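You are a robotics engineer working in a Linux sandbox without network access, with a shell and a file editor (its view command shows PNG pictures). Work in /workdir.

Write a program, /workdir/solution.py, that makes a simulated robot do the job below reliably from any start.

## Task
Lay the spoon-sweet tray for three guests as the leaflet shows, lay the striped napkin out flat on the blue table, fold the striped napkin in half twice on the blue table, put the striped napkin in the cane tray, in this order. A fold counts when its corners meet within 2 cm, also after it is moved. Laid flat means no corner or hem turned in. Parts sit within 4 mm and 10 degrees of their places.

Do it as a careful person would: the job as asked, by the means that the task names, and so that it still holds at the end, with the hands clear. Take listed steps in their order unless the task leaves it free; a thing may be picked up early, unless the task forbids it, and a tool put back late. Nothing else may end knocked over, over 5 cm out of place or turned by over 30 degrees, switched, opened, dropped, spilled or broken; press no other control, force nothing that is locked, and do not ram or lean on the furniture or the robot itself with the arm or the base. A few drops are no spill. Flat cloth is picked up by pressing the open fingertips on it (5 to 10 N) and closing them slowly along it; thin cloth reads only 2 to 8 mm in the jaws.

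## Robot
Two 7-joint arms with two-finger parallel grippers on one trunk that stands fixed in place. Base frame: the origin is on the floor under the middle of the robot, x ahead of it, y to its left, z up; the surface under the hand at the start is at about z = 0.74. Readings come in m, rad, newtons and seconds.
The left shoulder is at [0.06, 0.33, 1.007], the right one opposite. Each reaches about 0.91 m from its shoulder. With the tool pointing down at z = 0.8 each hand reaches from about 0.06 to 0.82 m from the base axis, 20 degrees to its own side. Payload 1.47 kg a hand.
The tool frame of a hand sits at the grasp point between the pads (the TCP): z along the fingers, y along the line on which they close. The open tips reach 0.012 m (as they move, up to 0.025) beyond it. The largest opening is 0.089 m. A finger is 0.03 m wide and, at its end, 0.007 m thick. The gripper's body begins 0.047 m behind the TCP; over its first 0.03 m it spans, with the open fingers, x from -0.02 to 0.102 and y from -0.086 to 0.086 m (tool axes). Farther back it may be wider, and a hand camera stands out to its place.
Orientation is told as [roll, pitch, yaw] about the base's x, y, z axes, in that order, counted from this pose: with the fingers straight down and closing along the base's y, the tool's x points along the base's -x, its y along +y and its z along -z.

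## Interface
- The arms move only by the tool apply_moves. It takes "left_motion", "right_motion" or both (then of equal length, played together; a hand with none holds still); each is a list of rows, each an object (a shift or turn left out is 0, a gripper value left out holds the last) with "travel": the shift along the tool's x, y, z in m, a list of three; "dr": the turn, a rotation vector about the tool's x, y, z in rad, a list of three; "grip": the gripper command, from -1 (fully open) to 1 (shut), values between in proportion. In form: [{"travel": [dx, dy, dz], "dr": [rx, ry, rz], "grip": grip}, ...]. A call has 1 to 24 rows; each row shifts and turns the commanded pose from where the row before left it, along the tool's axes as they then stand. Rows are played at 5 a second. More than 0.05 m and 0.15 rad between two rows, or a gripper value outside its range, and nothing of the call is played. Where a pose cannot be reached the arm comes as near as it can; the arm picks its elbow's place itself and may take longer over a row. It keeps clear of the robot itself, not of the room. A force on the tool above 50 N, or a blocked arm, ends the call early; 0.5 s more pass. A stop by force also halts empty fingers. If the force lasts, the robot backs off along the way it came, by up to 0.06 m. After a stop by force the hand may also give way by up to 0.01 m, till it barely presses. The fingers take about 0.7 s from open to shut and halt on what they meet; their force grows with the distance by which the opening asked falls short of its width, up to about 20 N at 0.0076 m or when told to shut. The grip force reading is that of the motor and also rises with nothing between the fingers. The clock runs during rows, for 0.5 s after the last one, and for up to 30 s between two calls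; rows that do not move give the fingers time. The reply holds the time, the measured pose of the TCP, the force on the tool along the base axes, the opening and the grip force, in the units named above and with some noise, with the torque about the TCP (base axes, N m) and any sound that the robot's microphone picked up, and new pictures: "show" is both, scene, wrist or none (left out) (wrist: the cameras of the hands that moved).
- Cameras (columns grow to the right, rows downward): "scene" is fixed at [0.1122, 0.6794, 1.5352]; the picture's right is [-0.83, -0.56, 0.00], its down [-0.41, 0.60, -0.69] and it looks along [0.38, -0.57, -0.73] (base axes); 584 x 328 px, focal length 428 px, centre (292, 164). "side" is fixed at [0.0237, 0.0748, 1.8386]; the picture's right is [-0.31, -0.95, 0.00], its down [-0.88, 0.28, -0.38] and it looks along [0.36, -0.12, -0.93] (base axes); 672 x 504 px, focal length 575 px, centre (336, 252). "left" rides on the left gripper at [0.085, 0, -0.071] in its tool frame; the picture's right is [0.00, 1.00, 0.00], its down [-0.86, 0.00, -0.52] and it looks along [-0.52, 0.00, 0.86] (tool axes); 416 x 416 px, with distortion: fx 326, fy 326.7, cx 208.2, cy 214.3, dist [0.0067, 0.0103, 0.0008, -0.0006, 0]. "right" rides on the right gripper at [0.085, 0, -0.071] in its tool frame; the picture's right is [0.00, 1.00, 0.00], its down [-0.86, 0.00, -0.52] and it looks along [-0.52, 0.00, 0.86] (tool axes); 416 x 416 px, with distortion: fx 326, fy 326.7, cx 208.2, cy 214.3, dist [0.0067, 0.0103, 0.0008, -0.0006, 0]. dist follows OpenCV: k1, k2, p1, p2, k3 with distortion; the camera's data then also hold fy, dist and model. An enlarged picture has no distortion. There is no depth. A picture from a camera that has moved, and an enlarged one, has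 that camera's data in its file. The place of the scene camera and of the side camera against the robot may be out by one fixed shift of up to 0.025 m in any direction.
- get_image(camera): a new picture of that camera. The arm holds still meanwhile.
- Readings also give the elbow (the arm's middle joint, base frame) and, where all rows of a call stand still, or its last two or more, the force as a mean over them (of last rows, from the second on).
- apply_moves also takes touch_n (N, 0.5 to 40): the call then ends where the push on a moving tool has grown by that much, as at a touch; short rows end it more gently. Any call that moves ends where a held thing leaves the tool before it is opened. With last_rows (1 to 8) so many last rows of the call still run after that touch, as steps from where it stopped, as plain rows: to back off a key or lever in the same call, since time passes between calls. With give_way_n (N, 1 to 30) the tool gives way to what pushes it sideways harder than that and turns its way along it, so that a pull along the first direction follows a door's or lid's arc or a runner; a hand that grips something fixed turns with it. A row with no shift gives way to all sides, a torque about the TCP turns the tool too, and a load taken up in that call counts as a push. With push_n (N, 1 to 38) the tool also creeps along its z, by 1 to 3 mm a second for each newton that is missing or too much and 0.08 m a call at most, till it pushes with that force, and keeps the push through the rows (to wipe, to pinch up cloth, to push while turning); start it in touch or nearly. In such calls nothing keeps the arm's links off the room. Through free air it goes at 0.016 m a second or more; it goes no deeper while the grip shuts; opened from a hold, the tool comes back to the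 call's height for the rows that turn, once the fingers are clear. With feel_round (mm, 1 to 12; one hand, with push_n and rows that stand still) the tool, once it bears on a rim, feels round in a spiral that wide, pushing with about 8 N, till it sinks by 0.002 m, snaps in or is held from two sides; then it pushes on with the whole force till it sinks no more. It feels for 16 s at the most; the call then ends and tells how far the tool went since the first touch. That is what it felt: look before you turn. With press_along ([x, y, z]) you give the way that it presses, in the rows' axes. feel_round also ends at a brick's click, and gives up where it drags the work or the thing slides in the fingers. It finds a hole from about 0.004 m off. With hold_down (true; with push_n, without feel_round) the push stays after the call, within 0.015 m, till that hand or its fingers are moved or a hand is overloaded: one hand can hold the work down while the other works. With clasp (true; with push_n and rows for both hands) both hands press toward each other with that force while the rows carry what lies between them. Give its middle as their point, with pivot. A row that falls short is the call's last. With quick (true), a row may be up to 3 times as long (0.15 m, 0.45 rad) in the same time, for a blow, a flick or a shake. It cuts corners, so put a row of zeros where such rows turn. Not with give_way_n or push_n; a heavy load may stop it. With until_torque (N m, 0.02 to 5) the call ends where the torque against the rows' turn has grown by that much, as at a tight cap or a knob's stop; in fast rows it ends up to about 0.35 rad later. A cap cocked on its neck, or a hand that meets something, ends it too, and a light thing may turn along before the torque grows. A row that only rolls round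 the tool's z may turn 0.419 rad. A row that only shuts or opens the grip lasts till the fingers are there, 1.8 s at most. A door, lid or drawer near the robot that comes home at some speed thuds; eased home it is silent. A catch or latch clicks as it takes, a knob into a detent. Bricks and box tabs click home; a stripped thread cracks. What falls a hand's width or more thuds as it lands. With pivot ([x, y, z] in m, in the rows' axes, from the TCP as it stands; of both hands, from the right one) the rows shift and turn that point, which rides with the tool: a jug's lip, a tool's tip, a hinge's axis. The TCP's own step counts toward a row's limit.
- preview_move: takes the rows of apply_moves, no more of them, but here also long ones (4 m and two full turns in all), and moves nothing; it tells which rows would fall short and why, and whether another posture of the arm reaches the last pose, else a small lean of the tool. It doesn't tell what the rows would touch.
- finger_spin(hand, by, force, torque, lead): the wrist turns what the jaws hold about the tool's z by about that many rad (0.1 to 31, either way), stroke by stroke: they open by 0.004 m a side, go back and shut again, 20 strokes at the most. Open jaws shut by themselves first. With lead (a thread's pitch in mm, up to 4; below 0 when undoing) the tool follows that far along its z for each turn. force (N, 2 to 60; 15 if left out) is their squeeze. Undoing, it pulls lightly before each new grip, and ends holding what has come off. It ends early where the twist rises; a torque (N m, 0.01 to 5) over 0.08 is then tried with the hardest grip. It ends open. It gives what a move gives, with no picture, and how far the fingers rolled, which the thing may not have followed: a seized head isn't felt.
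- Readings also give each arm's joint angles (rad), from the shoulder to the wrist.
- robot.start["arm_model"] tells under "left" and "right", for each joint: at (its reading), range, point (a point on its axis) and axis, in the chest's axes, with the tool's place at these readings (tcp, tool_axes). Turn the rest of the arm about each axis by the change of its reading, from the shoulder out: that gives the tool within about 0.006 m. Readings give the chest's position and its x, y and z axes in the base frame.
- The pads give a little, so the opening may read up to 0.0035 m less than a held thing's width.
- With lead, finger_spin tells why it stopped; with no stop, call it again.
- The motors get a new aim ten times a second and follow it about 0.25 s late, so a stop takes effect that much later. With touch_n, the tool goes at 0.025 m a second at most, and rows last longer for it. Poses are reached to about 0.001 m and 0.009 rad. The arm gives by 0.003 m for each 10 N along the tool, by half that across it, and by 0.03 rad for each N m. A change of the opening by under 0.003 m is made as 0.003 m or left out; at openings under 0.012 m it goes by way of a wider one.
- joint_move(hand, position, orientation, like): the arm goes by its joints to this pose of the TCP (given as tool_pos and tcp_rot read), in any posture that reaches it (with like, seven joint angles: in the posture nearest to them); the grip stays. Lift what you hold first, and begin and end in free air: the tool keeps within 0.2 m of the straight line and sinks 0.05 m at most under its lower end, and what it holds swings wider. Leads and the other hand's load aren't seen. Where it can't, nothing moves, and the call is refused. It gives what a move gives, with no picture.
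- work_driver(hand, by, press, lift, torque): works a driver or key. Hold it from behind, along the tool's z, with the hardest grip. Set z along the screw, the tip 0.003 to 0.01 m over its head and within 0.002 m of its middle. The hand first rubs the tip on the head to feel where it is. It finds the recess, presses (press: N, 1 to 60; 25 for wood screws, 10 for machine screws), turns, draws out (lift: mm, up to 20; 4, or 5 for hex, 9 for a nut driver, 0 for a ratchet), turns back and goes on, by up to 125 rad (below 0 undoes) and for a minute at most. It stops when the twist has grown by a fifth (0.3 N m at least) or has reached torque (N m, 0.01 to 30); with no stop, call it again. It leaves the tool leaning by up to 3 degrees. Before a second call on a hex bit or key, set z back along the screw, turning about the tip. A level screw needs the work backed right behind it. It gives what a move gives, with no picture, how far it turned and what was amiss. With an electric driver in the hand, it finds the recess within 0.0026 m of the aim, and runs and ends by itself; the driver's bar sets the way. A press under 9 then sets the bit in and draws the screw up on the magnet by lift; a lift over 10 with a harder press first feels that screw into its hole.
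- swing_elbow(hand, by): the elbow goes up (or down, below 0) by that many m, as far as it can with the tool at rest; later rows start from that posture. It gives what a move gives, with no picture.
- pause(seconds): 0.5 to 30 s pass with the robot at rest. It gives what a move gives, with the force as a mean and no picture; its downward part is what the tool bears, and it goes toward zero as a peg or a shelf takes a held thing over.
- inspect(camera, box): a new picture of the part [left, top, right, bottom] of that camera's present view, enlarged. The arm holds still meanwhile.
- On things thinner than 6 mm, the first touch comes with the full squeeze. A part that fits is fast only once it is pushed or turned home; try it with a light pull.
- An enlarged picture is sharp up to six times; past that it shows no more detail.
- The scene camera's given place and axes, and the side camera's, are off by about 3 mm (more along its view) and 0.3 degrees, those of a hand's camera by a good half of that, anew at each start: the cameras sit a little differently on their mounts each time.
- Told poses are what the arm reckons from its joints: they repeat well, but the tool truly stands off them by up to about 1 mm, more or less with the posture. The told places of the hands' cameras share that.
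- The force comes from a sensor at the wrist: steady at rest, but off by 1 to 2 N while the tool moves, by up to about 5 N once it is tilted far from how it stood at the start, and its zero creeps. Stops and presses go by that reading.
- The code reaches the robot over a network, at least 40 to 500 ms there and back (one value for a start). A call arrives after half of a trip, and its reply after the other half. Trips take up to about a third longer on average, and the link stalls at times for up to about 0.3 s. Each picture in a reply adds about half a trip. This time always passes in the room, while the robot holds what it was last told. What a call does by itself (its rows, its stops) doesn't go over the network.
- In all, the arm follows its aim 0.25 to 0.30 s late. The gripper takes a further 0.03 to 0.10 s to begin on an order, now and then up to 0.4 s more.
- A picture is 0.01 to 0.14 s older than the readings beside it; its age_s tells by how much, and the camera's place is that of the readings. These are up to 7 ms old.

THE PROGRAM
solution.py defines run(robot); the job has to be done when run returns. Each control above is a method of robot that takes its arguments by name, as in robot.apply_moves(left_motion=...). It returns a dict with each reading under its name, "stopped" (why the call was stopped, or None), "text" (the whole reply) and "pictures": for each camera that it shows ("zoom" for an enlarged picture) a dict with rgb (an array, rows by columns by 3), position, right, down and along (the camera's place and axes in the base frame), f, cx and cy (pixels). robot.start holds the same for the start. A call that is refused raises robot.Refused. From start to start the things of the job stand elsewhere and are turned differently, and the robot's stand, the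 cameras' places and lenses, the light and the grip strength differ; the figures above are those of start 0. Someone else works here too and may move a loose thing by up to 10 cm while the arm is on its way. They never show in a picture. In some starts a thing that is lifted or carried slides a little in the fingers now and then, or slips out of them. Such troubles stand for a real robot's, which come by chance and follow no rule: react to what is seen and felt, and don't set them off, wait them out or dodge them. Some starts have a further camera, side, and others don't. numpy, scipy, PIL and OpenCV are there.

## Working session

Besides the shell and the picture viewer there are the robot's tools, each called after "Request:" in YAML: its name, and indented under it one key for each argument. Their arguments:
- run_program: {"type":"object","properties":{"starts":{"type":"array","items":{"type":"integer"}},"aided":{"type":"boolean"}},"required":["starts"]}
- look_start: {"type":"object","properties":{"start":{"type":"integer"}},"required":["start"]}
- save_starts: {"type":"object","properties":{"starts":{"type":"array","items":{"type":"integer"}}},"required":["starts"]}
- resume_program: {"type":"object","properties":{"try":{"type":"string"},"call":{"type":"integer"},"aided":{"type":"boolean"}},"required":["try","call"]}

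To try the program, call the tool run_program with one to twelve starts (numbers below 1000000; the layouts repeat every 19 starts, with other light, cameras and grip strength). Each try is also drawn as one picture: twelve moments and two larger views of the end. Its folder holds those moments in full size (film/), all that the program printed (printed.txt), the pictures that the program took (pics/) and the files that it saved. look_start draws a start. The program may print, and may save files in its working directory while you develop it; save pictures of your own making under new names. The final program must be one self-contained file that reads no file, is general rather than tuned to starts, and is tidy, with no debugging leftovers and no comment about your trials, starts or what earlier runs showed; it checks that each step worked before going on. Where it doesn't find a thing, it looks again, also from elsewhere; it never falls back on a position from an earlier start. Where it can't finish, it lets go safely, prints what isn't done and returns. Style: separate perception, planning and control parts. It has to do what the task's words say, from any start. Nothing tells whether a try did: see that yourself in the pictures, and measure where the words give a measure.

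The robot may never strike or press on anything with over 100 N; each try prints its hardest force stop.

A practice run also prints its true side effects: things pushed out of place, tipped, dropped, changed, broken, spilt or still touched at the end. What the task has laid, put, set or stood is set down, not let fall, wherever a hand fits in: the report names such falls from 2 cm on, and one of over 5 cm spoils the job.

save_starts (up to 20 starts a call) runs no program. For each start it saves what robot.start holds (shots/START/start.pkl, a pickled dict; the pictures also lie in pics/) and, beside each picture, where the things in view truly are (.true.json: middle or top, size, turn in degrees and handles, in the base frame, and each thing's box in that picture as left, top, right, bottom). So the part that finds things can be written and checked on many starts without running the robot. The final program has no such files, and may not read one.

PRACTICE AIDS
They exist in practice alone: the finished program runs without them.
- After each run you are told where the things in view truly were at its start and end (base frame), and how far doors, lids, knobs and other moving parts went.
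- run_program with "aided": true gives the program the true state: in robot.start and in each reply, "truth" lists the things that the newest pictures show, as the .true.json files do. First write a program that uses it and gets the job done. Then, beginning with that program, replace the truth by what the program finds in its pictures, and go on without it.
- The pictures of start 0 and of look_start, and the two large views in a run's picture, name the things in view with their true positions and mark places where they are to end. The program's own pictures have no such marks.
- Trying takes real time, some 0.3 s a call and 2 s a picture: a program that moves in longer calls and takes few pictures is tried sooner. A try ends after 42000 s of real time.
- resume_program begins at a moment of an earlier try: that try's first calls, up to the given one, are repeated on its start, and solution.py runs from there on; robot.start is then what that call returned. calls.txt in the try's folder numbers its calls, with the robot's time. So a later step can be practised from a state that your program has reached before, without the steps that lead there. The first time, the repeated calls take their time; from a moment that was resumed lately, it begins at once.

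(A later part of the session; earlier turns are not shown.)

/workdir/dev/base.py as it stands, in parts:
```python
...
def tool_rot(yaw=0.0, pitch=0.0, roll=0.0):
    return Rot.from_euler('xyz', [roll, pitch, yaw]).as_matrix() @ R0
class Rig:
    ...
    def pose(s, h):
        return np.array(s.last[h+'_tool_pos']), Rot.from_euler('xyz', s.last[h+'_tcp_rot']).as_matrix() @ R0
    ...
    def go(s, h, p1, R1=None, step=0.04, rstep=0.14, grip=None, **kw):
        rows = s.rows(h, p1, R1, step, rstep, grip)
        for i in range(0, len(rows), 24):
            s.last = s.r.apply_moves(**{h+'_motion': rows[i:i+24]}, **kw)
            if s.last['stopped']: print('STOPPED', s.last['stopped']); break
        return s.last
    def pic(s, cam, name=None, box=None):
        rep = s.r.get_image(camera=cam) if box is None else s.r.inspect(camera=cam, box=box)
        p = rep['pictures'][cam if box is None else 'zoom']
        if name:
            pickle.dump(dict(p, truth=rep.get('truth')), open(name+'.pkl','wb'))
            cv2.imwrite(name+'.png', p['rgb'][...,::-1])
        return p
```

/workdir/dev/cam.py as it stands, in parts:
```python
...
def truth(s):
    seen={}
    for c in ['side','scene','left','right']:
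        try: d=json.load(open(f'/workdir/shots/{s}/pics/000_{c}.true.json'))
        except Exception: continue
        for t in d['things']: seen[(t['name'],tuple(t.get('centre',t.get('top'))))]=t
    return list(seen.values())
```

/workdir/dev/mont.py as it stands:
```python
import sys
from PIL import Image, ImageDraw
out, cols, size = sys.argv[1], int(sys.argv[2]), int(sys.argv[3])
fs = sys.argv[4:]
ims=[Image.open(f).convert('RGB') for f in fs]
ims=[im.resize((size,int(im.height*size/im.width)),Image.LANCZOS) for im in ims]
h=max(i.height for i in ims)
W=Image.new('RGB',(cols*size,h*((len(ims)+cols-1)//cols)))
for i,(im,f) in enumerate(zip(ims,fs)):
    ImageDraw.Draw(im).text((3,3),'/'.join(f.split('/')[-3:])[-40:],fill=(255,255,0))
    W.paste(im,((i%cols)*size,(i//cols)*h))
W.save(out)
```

View /workdir/v/a.png

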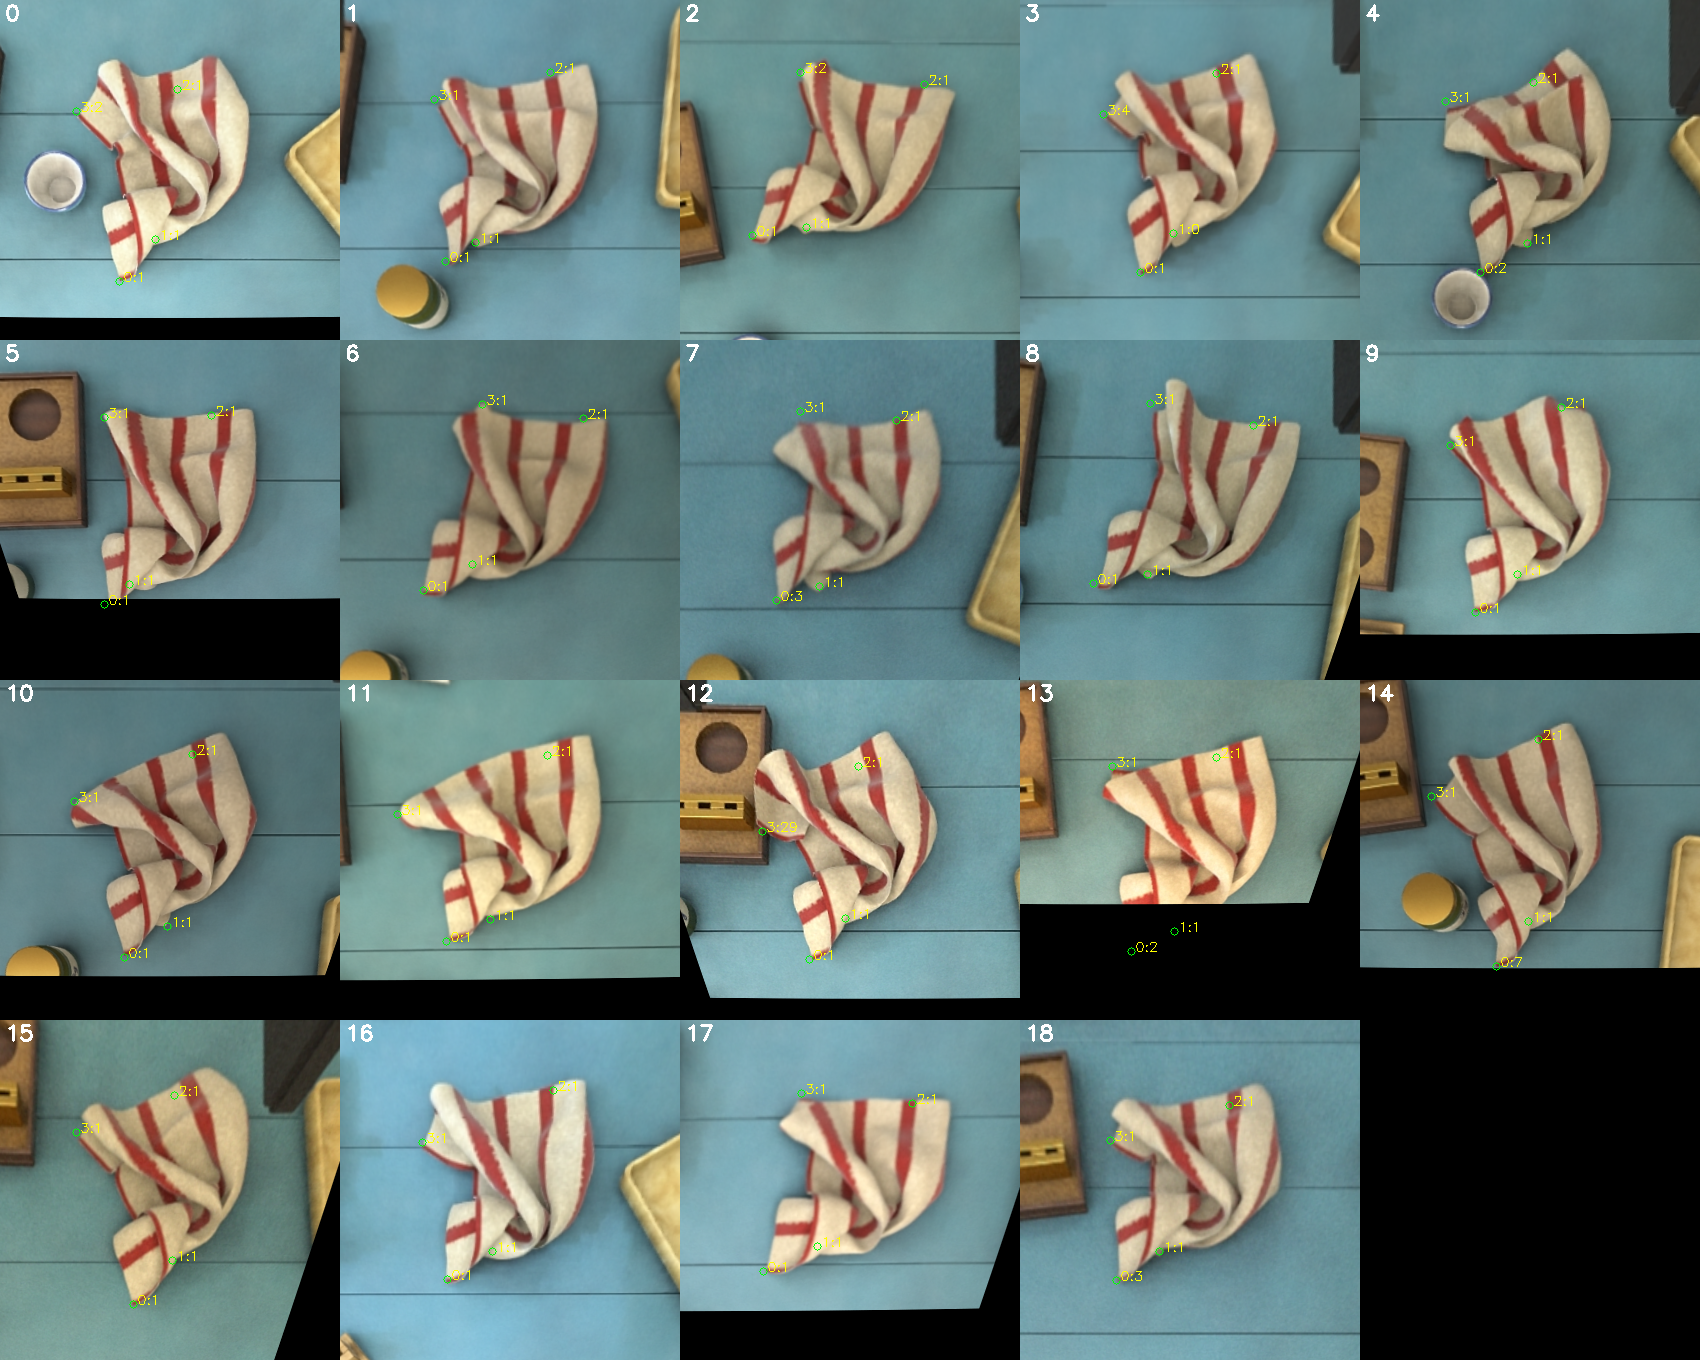

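```bash
cd /workdir; cat >> dev/base.py <<'EOF'
def grip_for(w): return float(np.clip(1-2*w/0.0887,-1,1))
def things(rep, name): return [t for t in rep.get('truth',[]) if t['name']==name and 'centre' in t]
def brief(rep,h):
    return (rep['time_s'], rep[h+'_tool_pos'], rep[h+'_tcp_rot'], rep[h+'_ft_force'], rep[h+'_width'], rep[h+'_grip_force'], rep['stopped'])
def extra(rep):
    return [l for l in rep['text'].split('\n') if not any(l.startswith(k) for k in ('time_s','left_','right_','chest','left joints','right joints'))]
EOF
cat dev/base.py > solution.py; cat >> solution.py <<'EOF'
def run(robot):
    g = Rig(robot); t0=time.time()
    nap = things(robot.start,'striped napkin')[0]
    c = np.array(nap['own_corners'][0]); print(nap)
    def am(h, rows, **kw):
        g.last = robot.apply_moves(**{h+'_motion': rows}, **kw); print(brief(g.last,h), extra(g.last), round(time.time()-t0,1)); return g.last
    h='right'
    for i in range(3): am(h,[{'travel':[0.02,0,0]}])
    for i in range(2): am(h,[{'travel':[0,0,0]}])
    for i in range(4): am(h,[{'travel':[0.0005,0,0]}])
    for i in range(3): am(h,[{'travel':[-0.02,0,0]}])
    p = c+np.array([0.022,0,0]); 
    g.go(h,[p[0],p[1],0.80],tool_rot(0),grip=grip_for(0.05)); print(brief(g.last,h))
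    g.pic('right','n0')
    am(h,[{'travel':[0,0,0.01]}]*6,touch_n=4)
    g.pic('right','n1')
    am(h,[{'grip':float(x)} for x in np.linspace(grip_for(0.05),1,10)]+[{},{}],push_n=7)
    g.pic('right','n2')
    am(h,[{'travel':[0,0,-0.01]}]*4)
    g.pic('right','n3')
    am(h,[{'travel':[0,0,-0.02]}]*10)
    g.pic('right','n4')
    am(h,[{'travel':[0,0,-0.02]}]*10)
    g.pic('right','n5')
    print(things(robot.get_image(camera='side'),'striped napkin'))
    pp,_=g.pose('right')
    g.go('left',[pp[0],pp[1]+0.32,1.02],tool_rot(0)); print(brief(g.last,'left'))
    R = Rot.from_euler('x',-1.2).as_matrix()@tool_rot(0)
    g.go('left',[pp[0],pp[1]+0.30,1.02],R); print(brief(g.last,'left'), extra(g.last))
    g.pic('left','n6')
    g.pic('side','n7'); g.pic('scene','n8')
    rep=robot.get_image(camera='side'); print(things(rep,'striped napkin'), time.time()-t0)
EOF
```

```text
(no output)
```

Request:
run_program:
  starts: [9]
  aided: true

```text
start 9: the program ran to its end; ended at 33 s after 31 calls; force stops 0; side effects: ss napkin is still touched; picture: runs/003_start9/film.png
truly, at the start (base frame, m): serving tray middle [0.475, 0.11, 0.761], turned 83.0 degrees; guest glass middle [0.462, 0.503, 0.778], turned -168.0 degrees; sweet dish middle [0.505, 0.406, 0.756], turned -30.0 degrees; sweet fork middle [0.335, 0.031, 0.8], turned -97.0 degrees; guest glass middle [0.293, 0.155, 0.778], turned 68.0 degrees; sweet dish middle [0.29, 0.471, 0.756], turned 27.0 degrees; sweet fork middle [0.333, 0.007, 0.8], turned -97.0 degrees; guest glass middle [0.613, 0.295, 0.778], turned -95.0 degrees; sweet dish middle [0.257, 0.045, 0.756], turned -92.0 degrees; sweet fork middle [0.335, -0.017, 0.8], turned -97.0 degrees; fig sweet jar middle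 [0.344, 0.361, 0.774], turned -122.0 degrees; striped napkin middle [0.466, -0.163, 0.755], its own corners [[0.364, -0.108, 0.741], [0.402, -0.15, 0.741], [0.569, -0.194, 0.741], [0.53, -0.083, 0.741]], 31% lying open; blue table top [0.555, 0.0, 0.74], turned 90.0 degrees; cane tray top [0.455, -0.472, 0.745], turned 126.0 degrees; fork block middle [0.335, 0.007, 0.757], turned -97.0 degrees; leaflet middle [0.767, 0.158, 0.873], turned -94.0 degrees
truly, at the end (base frame, m): serving tray middle [0.475, 0.11, 0.761], turned 83.0 degrees; guest glass middle [0.462, 0.503, 0.778], turned -168.0 degrees; sweet dish middle [0.505, 0.406, 0.756], turned -30.0 degrees; sweet fork middle [0.335, 0.031, 0.8], turned -97.0 degrees; guest glass middle [0.293, 0.155, 0.778], turned 68.0 degrees; sweet dish middle [0.29, 0.471, 0.756], turned 27.0 degrees; sweet fork middle [0.333, 0.007, 0.8], turned -97.0 degrees; guest glass middle [0.613, 0.295, 0.778], turned -95.0 degrees; sweet dish middle [0.257, 0.045, 0.756], turned -92.0 degrees; sweet fork middle [0.335, -0.017, 0.8], turned -97.0 degrees; fig sweet jar middle [0.344, 0.361, 0.774], turned -122.0 degrees; striped napkin middle [0.411, -0.113, 1.015], its own corners [[0.363, -0.108, 1.182], [0.423, -0.111, 0.976], [0.433, -0.074, 0.838], [0.442, -0.168, 0.956]], 11% lying open; blue table top [0.555, 0.0, 0.74], turned 90.0 degrees; cane tray top [0.455, -0.472, 0.745], turned 126.0 degrees; fork block middle [0.335, 0.007, 0.757], turned -97.0 degrees; leaflet middle [0.767, 0.158, 0.873], turned -94.0 degrees
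0.3, -0.1, 0.0], 0.0888, 0.2, None) [] 4.5
(5.4, [0.3788, -0.1469, 1.0361], [0.0, 0.0, 0.002], [0.5, 0.0, -0.1], 0.0888, 0.1, None) [] 5.4
(6.3, [0.3779, -0.1467, 1.0361], [0.0, 0.0, 0.002], [0.1, 0.2, -0.5], 0.0888, 0.1, None) [] 6.6
(7.2, [0.3779, -0.1467, 1.0362], [0.0, 0.0, 0.002], [0.3, 0.0, -0.1], 0.0888, 0.0, None) [] 7.5
(8.2, [0.3768, -0.1464, 1.0362], [0.0, 0.0, 0.002], [0.3, 0.1, -0.3], 0.0888, 0.1, None) [] 8.4
(9.1, [0.3973, -0.1466, 1.036], [0.0, 0.002, 0.002], [0.1, -0.2, -0.1], 0.0888, 0.0, None) [] 9.2
(10.0, [0.4165, -0.1462, 1.0364], [-0.002, 0.002, 0.002], [0.3, 0.2, 0.0], 0.0888, 0.0, None) [] 10.1
(10.9, [0.4376, -0.1461, 1.0361], [0.0, 0.002, 0.0], [0.2, 0.0, -0.3], 0.0888, 0.1, None) [] 11.0
(13.0, [0.3857, -0.109, 0.7998], [-0.002, 0.002, 0.0], [-0.2, 0.0, 0.0], 0.0501, 0.0, None)
(15.7, [0.3862, -0.1088, 0.7655], [-0.004, -0.002, 0.002], [0.2, -0.2, 2.7], 0.0501, 0.5, "stopped in row 5 (right hand): the force on the tool changed by as much as was asked; the commanded pose now lies on the row's line, as far along as the tool got") ["stopped in row 5 (right hand): the force on the tool changed by as much as was asked; the commanded pose now lies on the row's line, as far along as the tool got"] 29.9
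(20.8, [0.3867, -0.1074, 0.7681], [0.005, -0.009, -0.002], [0.5, 0.5, 5.1], 0.002, 28.5, None) [] 60.8
(22.5, [0.3859, -0.1085, 0.8061], [0.0, 0.002, -0.002], [-0.1, 0.1, 0.0], 0.002, 28.2, None) [] 70.5
(25.5, [0.3851, -0.1084, 1.0062], [-0.002, 0.002, -0.002], [0.0, -0.2, -0.1], 0.002, 28.3, None) [] 82.2
(28.4, [0.3843, -0.1087, 1.2052], [-0.002, 0.002, 0.0], [0.3, -0.3, -0.1], 0.002, 27.9, None) [] 94.0
[{'name': 'striped napkin', 'centre': [0.411, -0.112, 1.015], 'corners': [[0.363, -0.151, 0.925], [0.453, -0.159, 0.957], [0.458, -0.07, 0.878], [0.407, -0.057, 0.856]], 'top_z': 1.188, 'own_corners': [[0.363, -0.108, 1.182], [0.424, -0.107, 0.976], [0.423, -0.069, 0.838], [0.453, -0.159, 0.957]], 'lies_open': 0.11}]
(30.0, [0.3844, 0.2111, 1.0197], [0.0, -0.002, 0.001], [-0.4, -0.3, 0.0], 0.0888, 0.0, None)
(32.5, [0.384, 0.1909, 1.0199], [-1.204, 0.0, -0.002], [0.9, 0.9, -0.1], 0.0888, 0.0, None) []
[{'name': 'striped napkin', 'centre': [0.411, -0.113, 1.015], 'corners': [[0.356, -0.139, 0.925], [0.442, -0.169, 0.956], [0.465, -0.086, 0.878], [0.421, -0.058, 0.856]], 'top_z': 1.188, 'own_corners': [[0.363, -0.108, 1.182], [0.423, -0.112, 0.976], [0.433, -0.074, 0.838], [0.442, -0.169, 0.956]], 'lies_open': 0.11}] 118.02038431167603
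```

```bash
cd /workdir/runs/003_start9; head -8 printed.txt | cut -c1-200; python3 ../../dev/mont.py ../../v/a.png 4 420 n0.png n1.png n2.png n3.png n4.png n5.png n6.png n7.png
```

```text
{'name': 'striped napkin', 'centre': [0.466, -0.163, 0.755], 'corners': [[0.364, -0.108, 0.741], [0.45, -0.234, 0.758], [0.576, -0.22, 0.741], [0.55, -0.092, 0.749]], 'top_z': 0.783, 'own_corners': [[
(0.9, [0.4186, -0.1466, 1.0363], [0.0, 0.0, 0.002], [0.0, -0.5, 0.3], 0.0888, 0.1, None) [] 1.0
(1.8, [0.3994, -0.1471, 1.0362], [0.0, -0.001, 0.002], [0.0, -0.3, 0.1], 0.0888, 0.0, None) [] 1.9
(2.7, [0.3786, -0.1467, 1.0362], [0.0, 0.0, 0.002], [0.0, 0.0, -0.3], 0.0888, 0.1, None) [] 2.7
(3.6, [0.3788, -0.1469, 1.0362], [0.0, 0.0, 0.002], [0.5, -0.1, -0.1], 0.0888, 0.1, None) [] 3.7
(4.5, [0.3788, -0.1469, 1.0361], [0.0, 0.0, 0.002], [0.3, -0.1, 0.0], 0.0888, 0.2, None) [] 4.5
(5.4, [0.3788, -0.1469, 1.0361], [0.0, 0.0, 0.002], [0.5, 0.0, -0.1], 0.0888, 0.1, None) [] 5.4
(6.3, [0.3779, -0.1467, 1.0361], [0.0, 0.0, 0.002], [0.1, 0.2, -0.5], 0.0888, 0.1, None) [] 6.6
```

View /workdir/v/a.png

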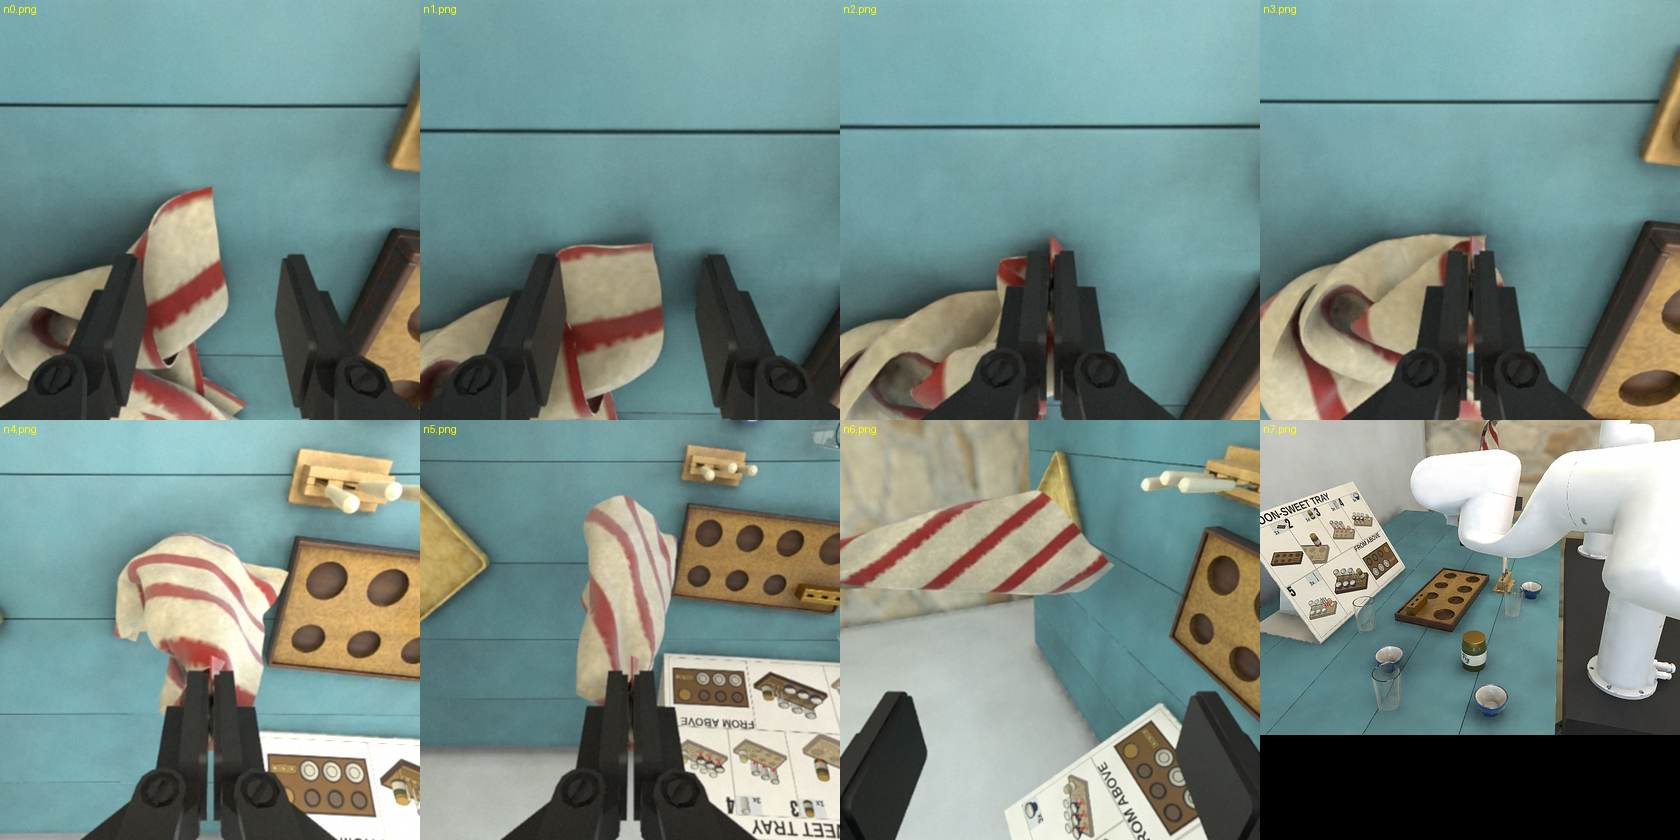

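```bash
cd /workdir; python3 - <<'EOF'
import sys; sys.path.insert(0,'dev')
from cam import *
tiles=[]
S=330
def px(p): return (int((0.5-p[1])*S),int((1.0-p[0])*S))
def rect(im,c,size,yaw,col):
    a=np.radians(yaw); u=np.array([np.cos(a),np.sin(a)])*size[0]/2; v=np.array([-np.sin(a),np.cos(a)])*size[1]/2
    c=np.array(c[:2]); cv2.polylines(im,[np.array([px(c+u+v),px(c+u-v),px(c-u-v),px(c-u+v)])],True,col,1,cv2.LINE_AA)
for s in range(19):
    im=np.full((int(0.9*S),int(1.2*S),3),255,np.uint8)
    T=truth(s)
    for t in T:
        n=t['name']
        if n=='blue table': rect(im,t['top'],t['size'],t['yaw'],(0,120,200)); tb=t['top']
        if n=='cane tray' and 'top' in t: rect(im,t['top'],[0.19,0.19],t['yaw'],(200,160,0))
        if n in('serving tray','fork block','leaflet'): rect(im,t['centre'],t['size'],t['yaw'],(120,60,0))
        if n=='striped napkin': rect(im,t['centre'],[0.25,0.25],0,(255,0,0))
    for sh,col in(((0.06,0.33),(0,160,0)),((0.06,-0.33),(160,0,160))):
        for r in(0.71,0.83): cv2.circle(im,px(sh),int(r*S),col,1,cv2.LINE_AA)
    cv2.putText(im,str(s),(5,20),0,0.6,(0,0,0),2); cv2.rectangle(im,(0,0),(im.shape[1]-1,im.shape[0]-1),(0,0,0))
    tiles.append(im)
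tiles.append(tiles[0]*0)
cv2.imwrite('v/a.png',np.vstack([np.hstack(tiles[i:i+5]) for i in range(0,20,5)])[...,::-1])
EOF
cat runs/003_start9/calls.txt | tail -16
```

```text
16 15.8 s get_image
17 20.8 s apply_moves
18 20.9 s get_image
19 22.5 s apply_moves
20 22.7 s get_image
21 25.5 s apply_moves
22 25.6 s get_image
23 28.4 s apply_moves
24 28.6 s get_image
25 28.8 s get_image
26 30.0 s apply_moves
27 32.5 s apply_moves
28 32.6 s get_image
29 32.9 s get_image
30 33.1 s get_image
31 33.3 s get_image
```

View /workdir/v/a.png

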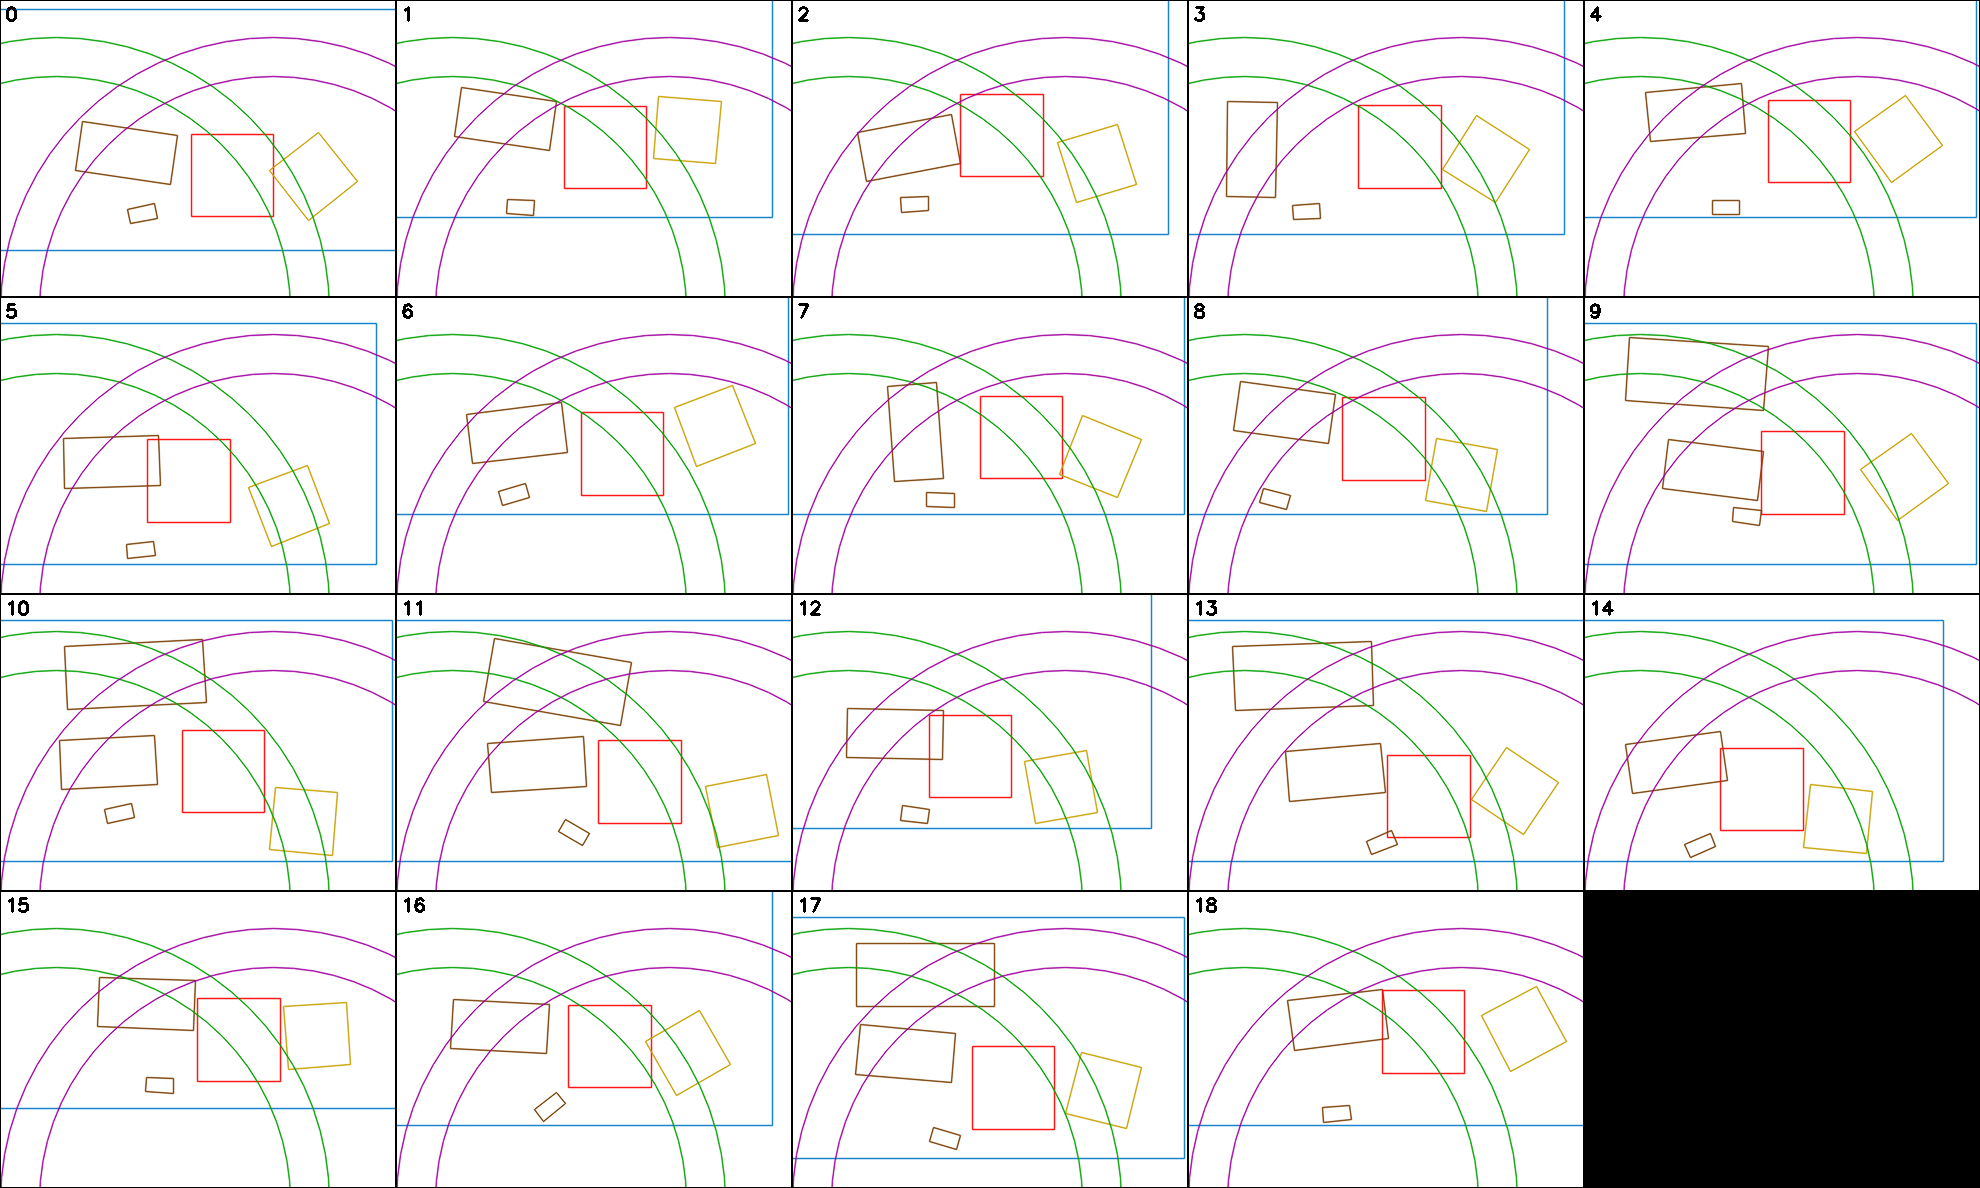

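```bash
cd /workdir; cat > dev/base.py <<'EOF'
import numpy as np, cv2, pickle, time
from scipy.spatial.transform import Rotation as Rot
R0 = np.diag([-1.0, 1.0, -1.0])
TZ=0.74
def grip_for(w): return float(np.clip(1-2*w/0.0887,-1,1))
def wrap(a): return (a+np.pi)%(2*np.pi)-np.pi
class Pose:
    def __init__(s,p,yaw=0.0,lean=(0,0)):
        s.p=np.array(p,float); s.yaw=float(yaw); s.lean=np.array(lean,float)
    @property
    def R(s): return (Rot.from_rotvec([s.lean[1],-s.lean[0],0])*Rot.from_rotvec([0,0,s.yaw])).as_matrix()@R0
    def mix(s,o,t): return Pose(s.p+(o.p-s.p)*t,s.yaw+(o.yaw-s.yaw)*t,s.lean+(o.lean-s.lean)*t)
    def at(s,p): return Pose(p,s.yaw,s.lean)
    def by(s,x=0,y=0,z=0): return s.at(s.p+[x,y,z])
    def __repr__(s): return f'Pose({s.p.round(4)},{s.yaw:.3f},{s.lean.round(3)})'
def pose_from(p,R,yaw_near):
    z=R[:,2]; h=np.hypot(z[0],z[1]); ang=np.arctan2(h,-z[2]); lean=z[:2]/max(h,1e-9)*ang
    M=Rot.from_rotvec([lean[1],-lean[0],0]).as_matrix().T@R@R0
    y=np.arctan2(M[1,0],M[0,0]); return Pose(p,yaw_near+wrap(y-yaw_near),lean)
def things(rep, name): return [t for t in rep.get('truth',[]) if t['name']==name and 'centre' in t]
def extra(rep):
    return [l[:150] for l in rep['text'].split('\n') if not any(l.startswith(k) for k in ('time_s','left_','right_','chest','left joints','right joints'))]
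class Rig:
    def __init__(s, robot):
        s.r = robot; s.last = robot.start; s.yaw={'left':0.0,'right':0.0}; s.t0=time.time(); s.v=False
    def pose(s, h):
        P=pose_from(np.array(s.last[h+'_tool_pos']), Rot.from_euler('xyz', s.last[h+'_tcp_rot']).as_matrix() @ R0, s.yaw[h]); return P
    def brief(s,h):
        r=s.last; print(f"t={r['time_s']} real={time.time()-s.t0:.0f}",h, s.pose(h), r[h+'_ft_force'], r[h+'_width'], r[h+'_grip_force'], extra(r))
    def raw(s,rows,**kw):
        s.last=s.r.apply_moves(**{h+'_motion':r for h,r in rows.items()},**kw)
        if s.v or extra(s.last):
            for h in rows: s.brief(h)
        return s.last
    def path(s, paths, speed=0.2, grip=None, **kw):
        cur={h:s.pose(h) for h in paths}; seq={h:[cur[h]] for h in paths}
        for k in range(len(next(iter(paths.values())))):
            n=1
            for h in paths:
                a,b=seq[h][-1],paths[h][k]
                n=max(n,np.linalg.norm(b.p-a.p)/(speed*0.2),(abs(b.yaw-a.yaw)+np.linalg.norm(b.lean-a.lean))/0.14)
            n=int(np.ceil(n-1e-6))
            for h in paths:
                a,b=seq[h][-1],paths[h][k]; seq[h]+=[a.mix(b,(i+1)/n) for i in range(n)]
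        rows={}
        for h in paths:
            rows[h]=[]
            for a,b in zip(seq[h],seq[h][1:]):
                row={'travel':[float(x) for x in a.R.T@(b.p-a.p)],'dr':[float(x) for x in Rot.from_matrix(a.R.T@b.R).as_rotvec()]}
                if grip is not None: row['grip']=grip
                rows[h].append(row)
        N=len(rows[h])
        for i in range(0,N,24):
            for h in paths: s.yaw[h]=seq[h][min(N,i+24)].yaw
            s.raw({h:r[i:i+24] for h,r in rows.items()},**kw)
            if s.last['stopped']: break
        return s.last
    def go(s,h,*poses,**kw): return s.path({h:list(poses)},**kw)
    def pic(s, cam, name=None, box=None):
        rep = s.r.get_image(camera=cam) if box is None else s.r.inspect(camera=cam, box=box)
        p = rep['pictures'][cam if box is None else 'zoom']; s.seen=rep
        if name:
            pickle.dump(dict(p, truth=rep.get('truth')), open(name+'.pkl','wb'))
            cv2.imwrite(name+'.png', p['rgb'][...,::-1])
        return p
    def nap(s):
        n=things(s.seen,'striped napkin')
        if not n: print('napkin not in view'); return None
        n=n[0]; print('NAP',s.seen['time_s'],n['own_corners'],n['lies_open'],n['top_z'],{k:v for k,v in n.items() if k not in('name','centre','corners','own_corners','lies_open','top_z','box')}); return np.array(n['own_corners'])
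    def pinch(s,poses,width=0.05,push=7,rows=8):
        s.path({h:[P.at([P.p[0],P.p[1],TZ+0.06]),] for h,P in poses.items()},grip=grip_for(width))
        s.path({h:[P.at([P.p[0],P.p[1],TZ+0.032]),] for h,P in poses.items()})
        for h,P in poses.items():
            s.go(h,P.at([P.p[0],P.p[1],TZ+0.012]),speed=0.05,touch_n=3)
        s.raw({h:[{'grip':float(x)} for x in np.linspace(grip_for(width),1,rows)] for h in poses},push_n=push)
        for h in poses: s.brief(h)
    def top(s,h,c,name,height=0.42,yaw=0):
        P=Pose([0,0,0],yaw,-0.35*np.array([np.cos(yaw),np.sin(yaw)])); al=P.R@np.array([-0.52,0,0.86])
        al=P.R@np.array([-0.40,0,0.92])
        aim=P.R@np.array([-0.62,0,0.78])
        cam=np.array([c[0],c[1],TZ])-aim*height/abs(aim[2])
        P.p=cam-P.R@np.array([0.085,0,-0.071]); cur=s.pose(h)
        s.go(h,cur.at([cur.p[0],cur.p[1],max(cur.p[2],0.9)]),P); s.pic(h,name); return s.nap()
EOF
cat dev/base.py > solution.py; cat >> solution.py <<'EOF'
def run(robot):
    g = Rig(robot)
    nap = things(robot.start,'striped napkin')[0]
    c = np.array(nap['own_corners'][0]); m=np.array(nap['centre'])
    d=(m-c)[:2]; d/=np.linalg.norm(d)
    y={0.466:-0.19,0.403:-0.17,0.555:-0.12,0.572:-0.26}[m[0]]
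    g.go('left',Pose([0.35,0.35,1.05],0.4))
    P=Pose([c[0]+0.02*d[0],c[1]+0.02*d[1],0],np.arctan2(d[1],d[0]))
    g.pinch({'right':P})
    P=g.pose('right')
    g.go('right',P.by(z=0.1),Pose([m[0],y,1.16],0),Pose([m[0]+0.2,y,1.13],0))
    g.pic('right','hang'); g.nap()
    g.go('right',Pose([m[0]+0.17,y,1.10],0),Pose([m[0]-0.15,y,0.775],0),speed=0.12)
    g.pic('right','laid'); g.nap()
    g.raw({'right':[{'grip':0.0}]*2})
    g.top('right',[m[0]+0.03,y],'top1')
    g.brief('right')
EOF
```

```text
(no output)
```

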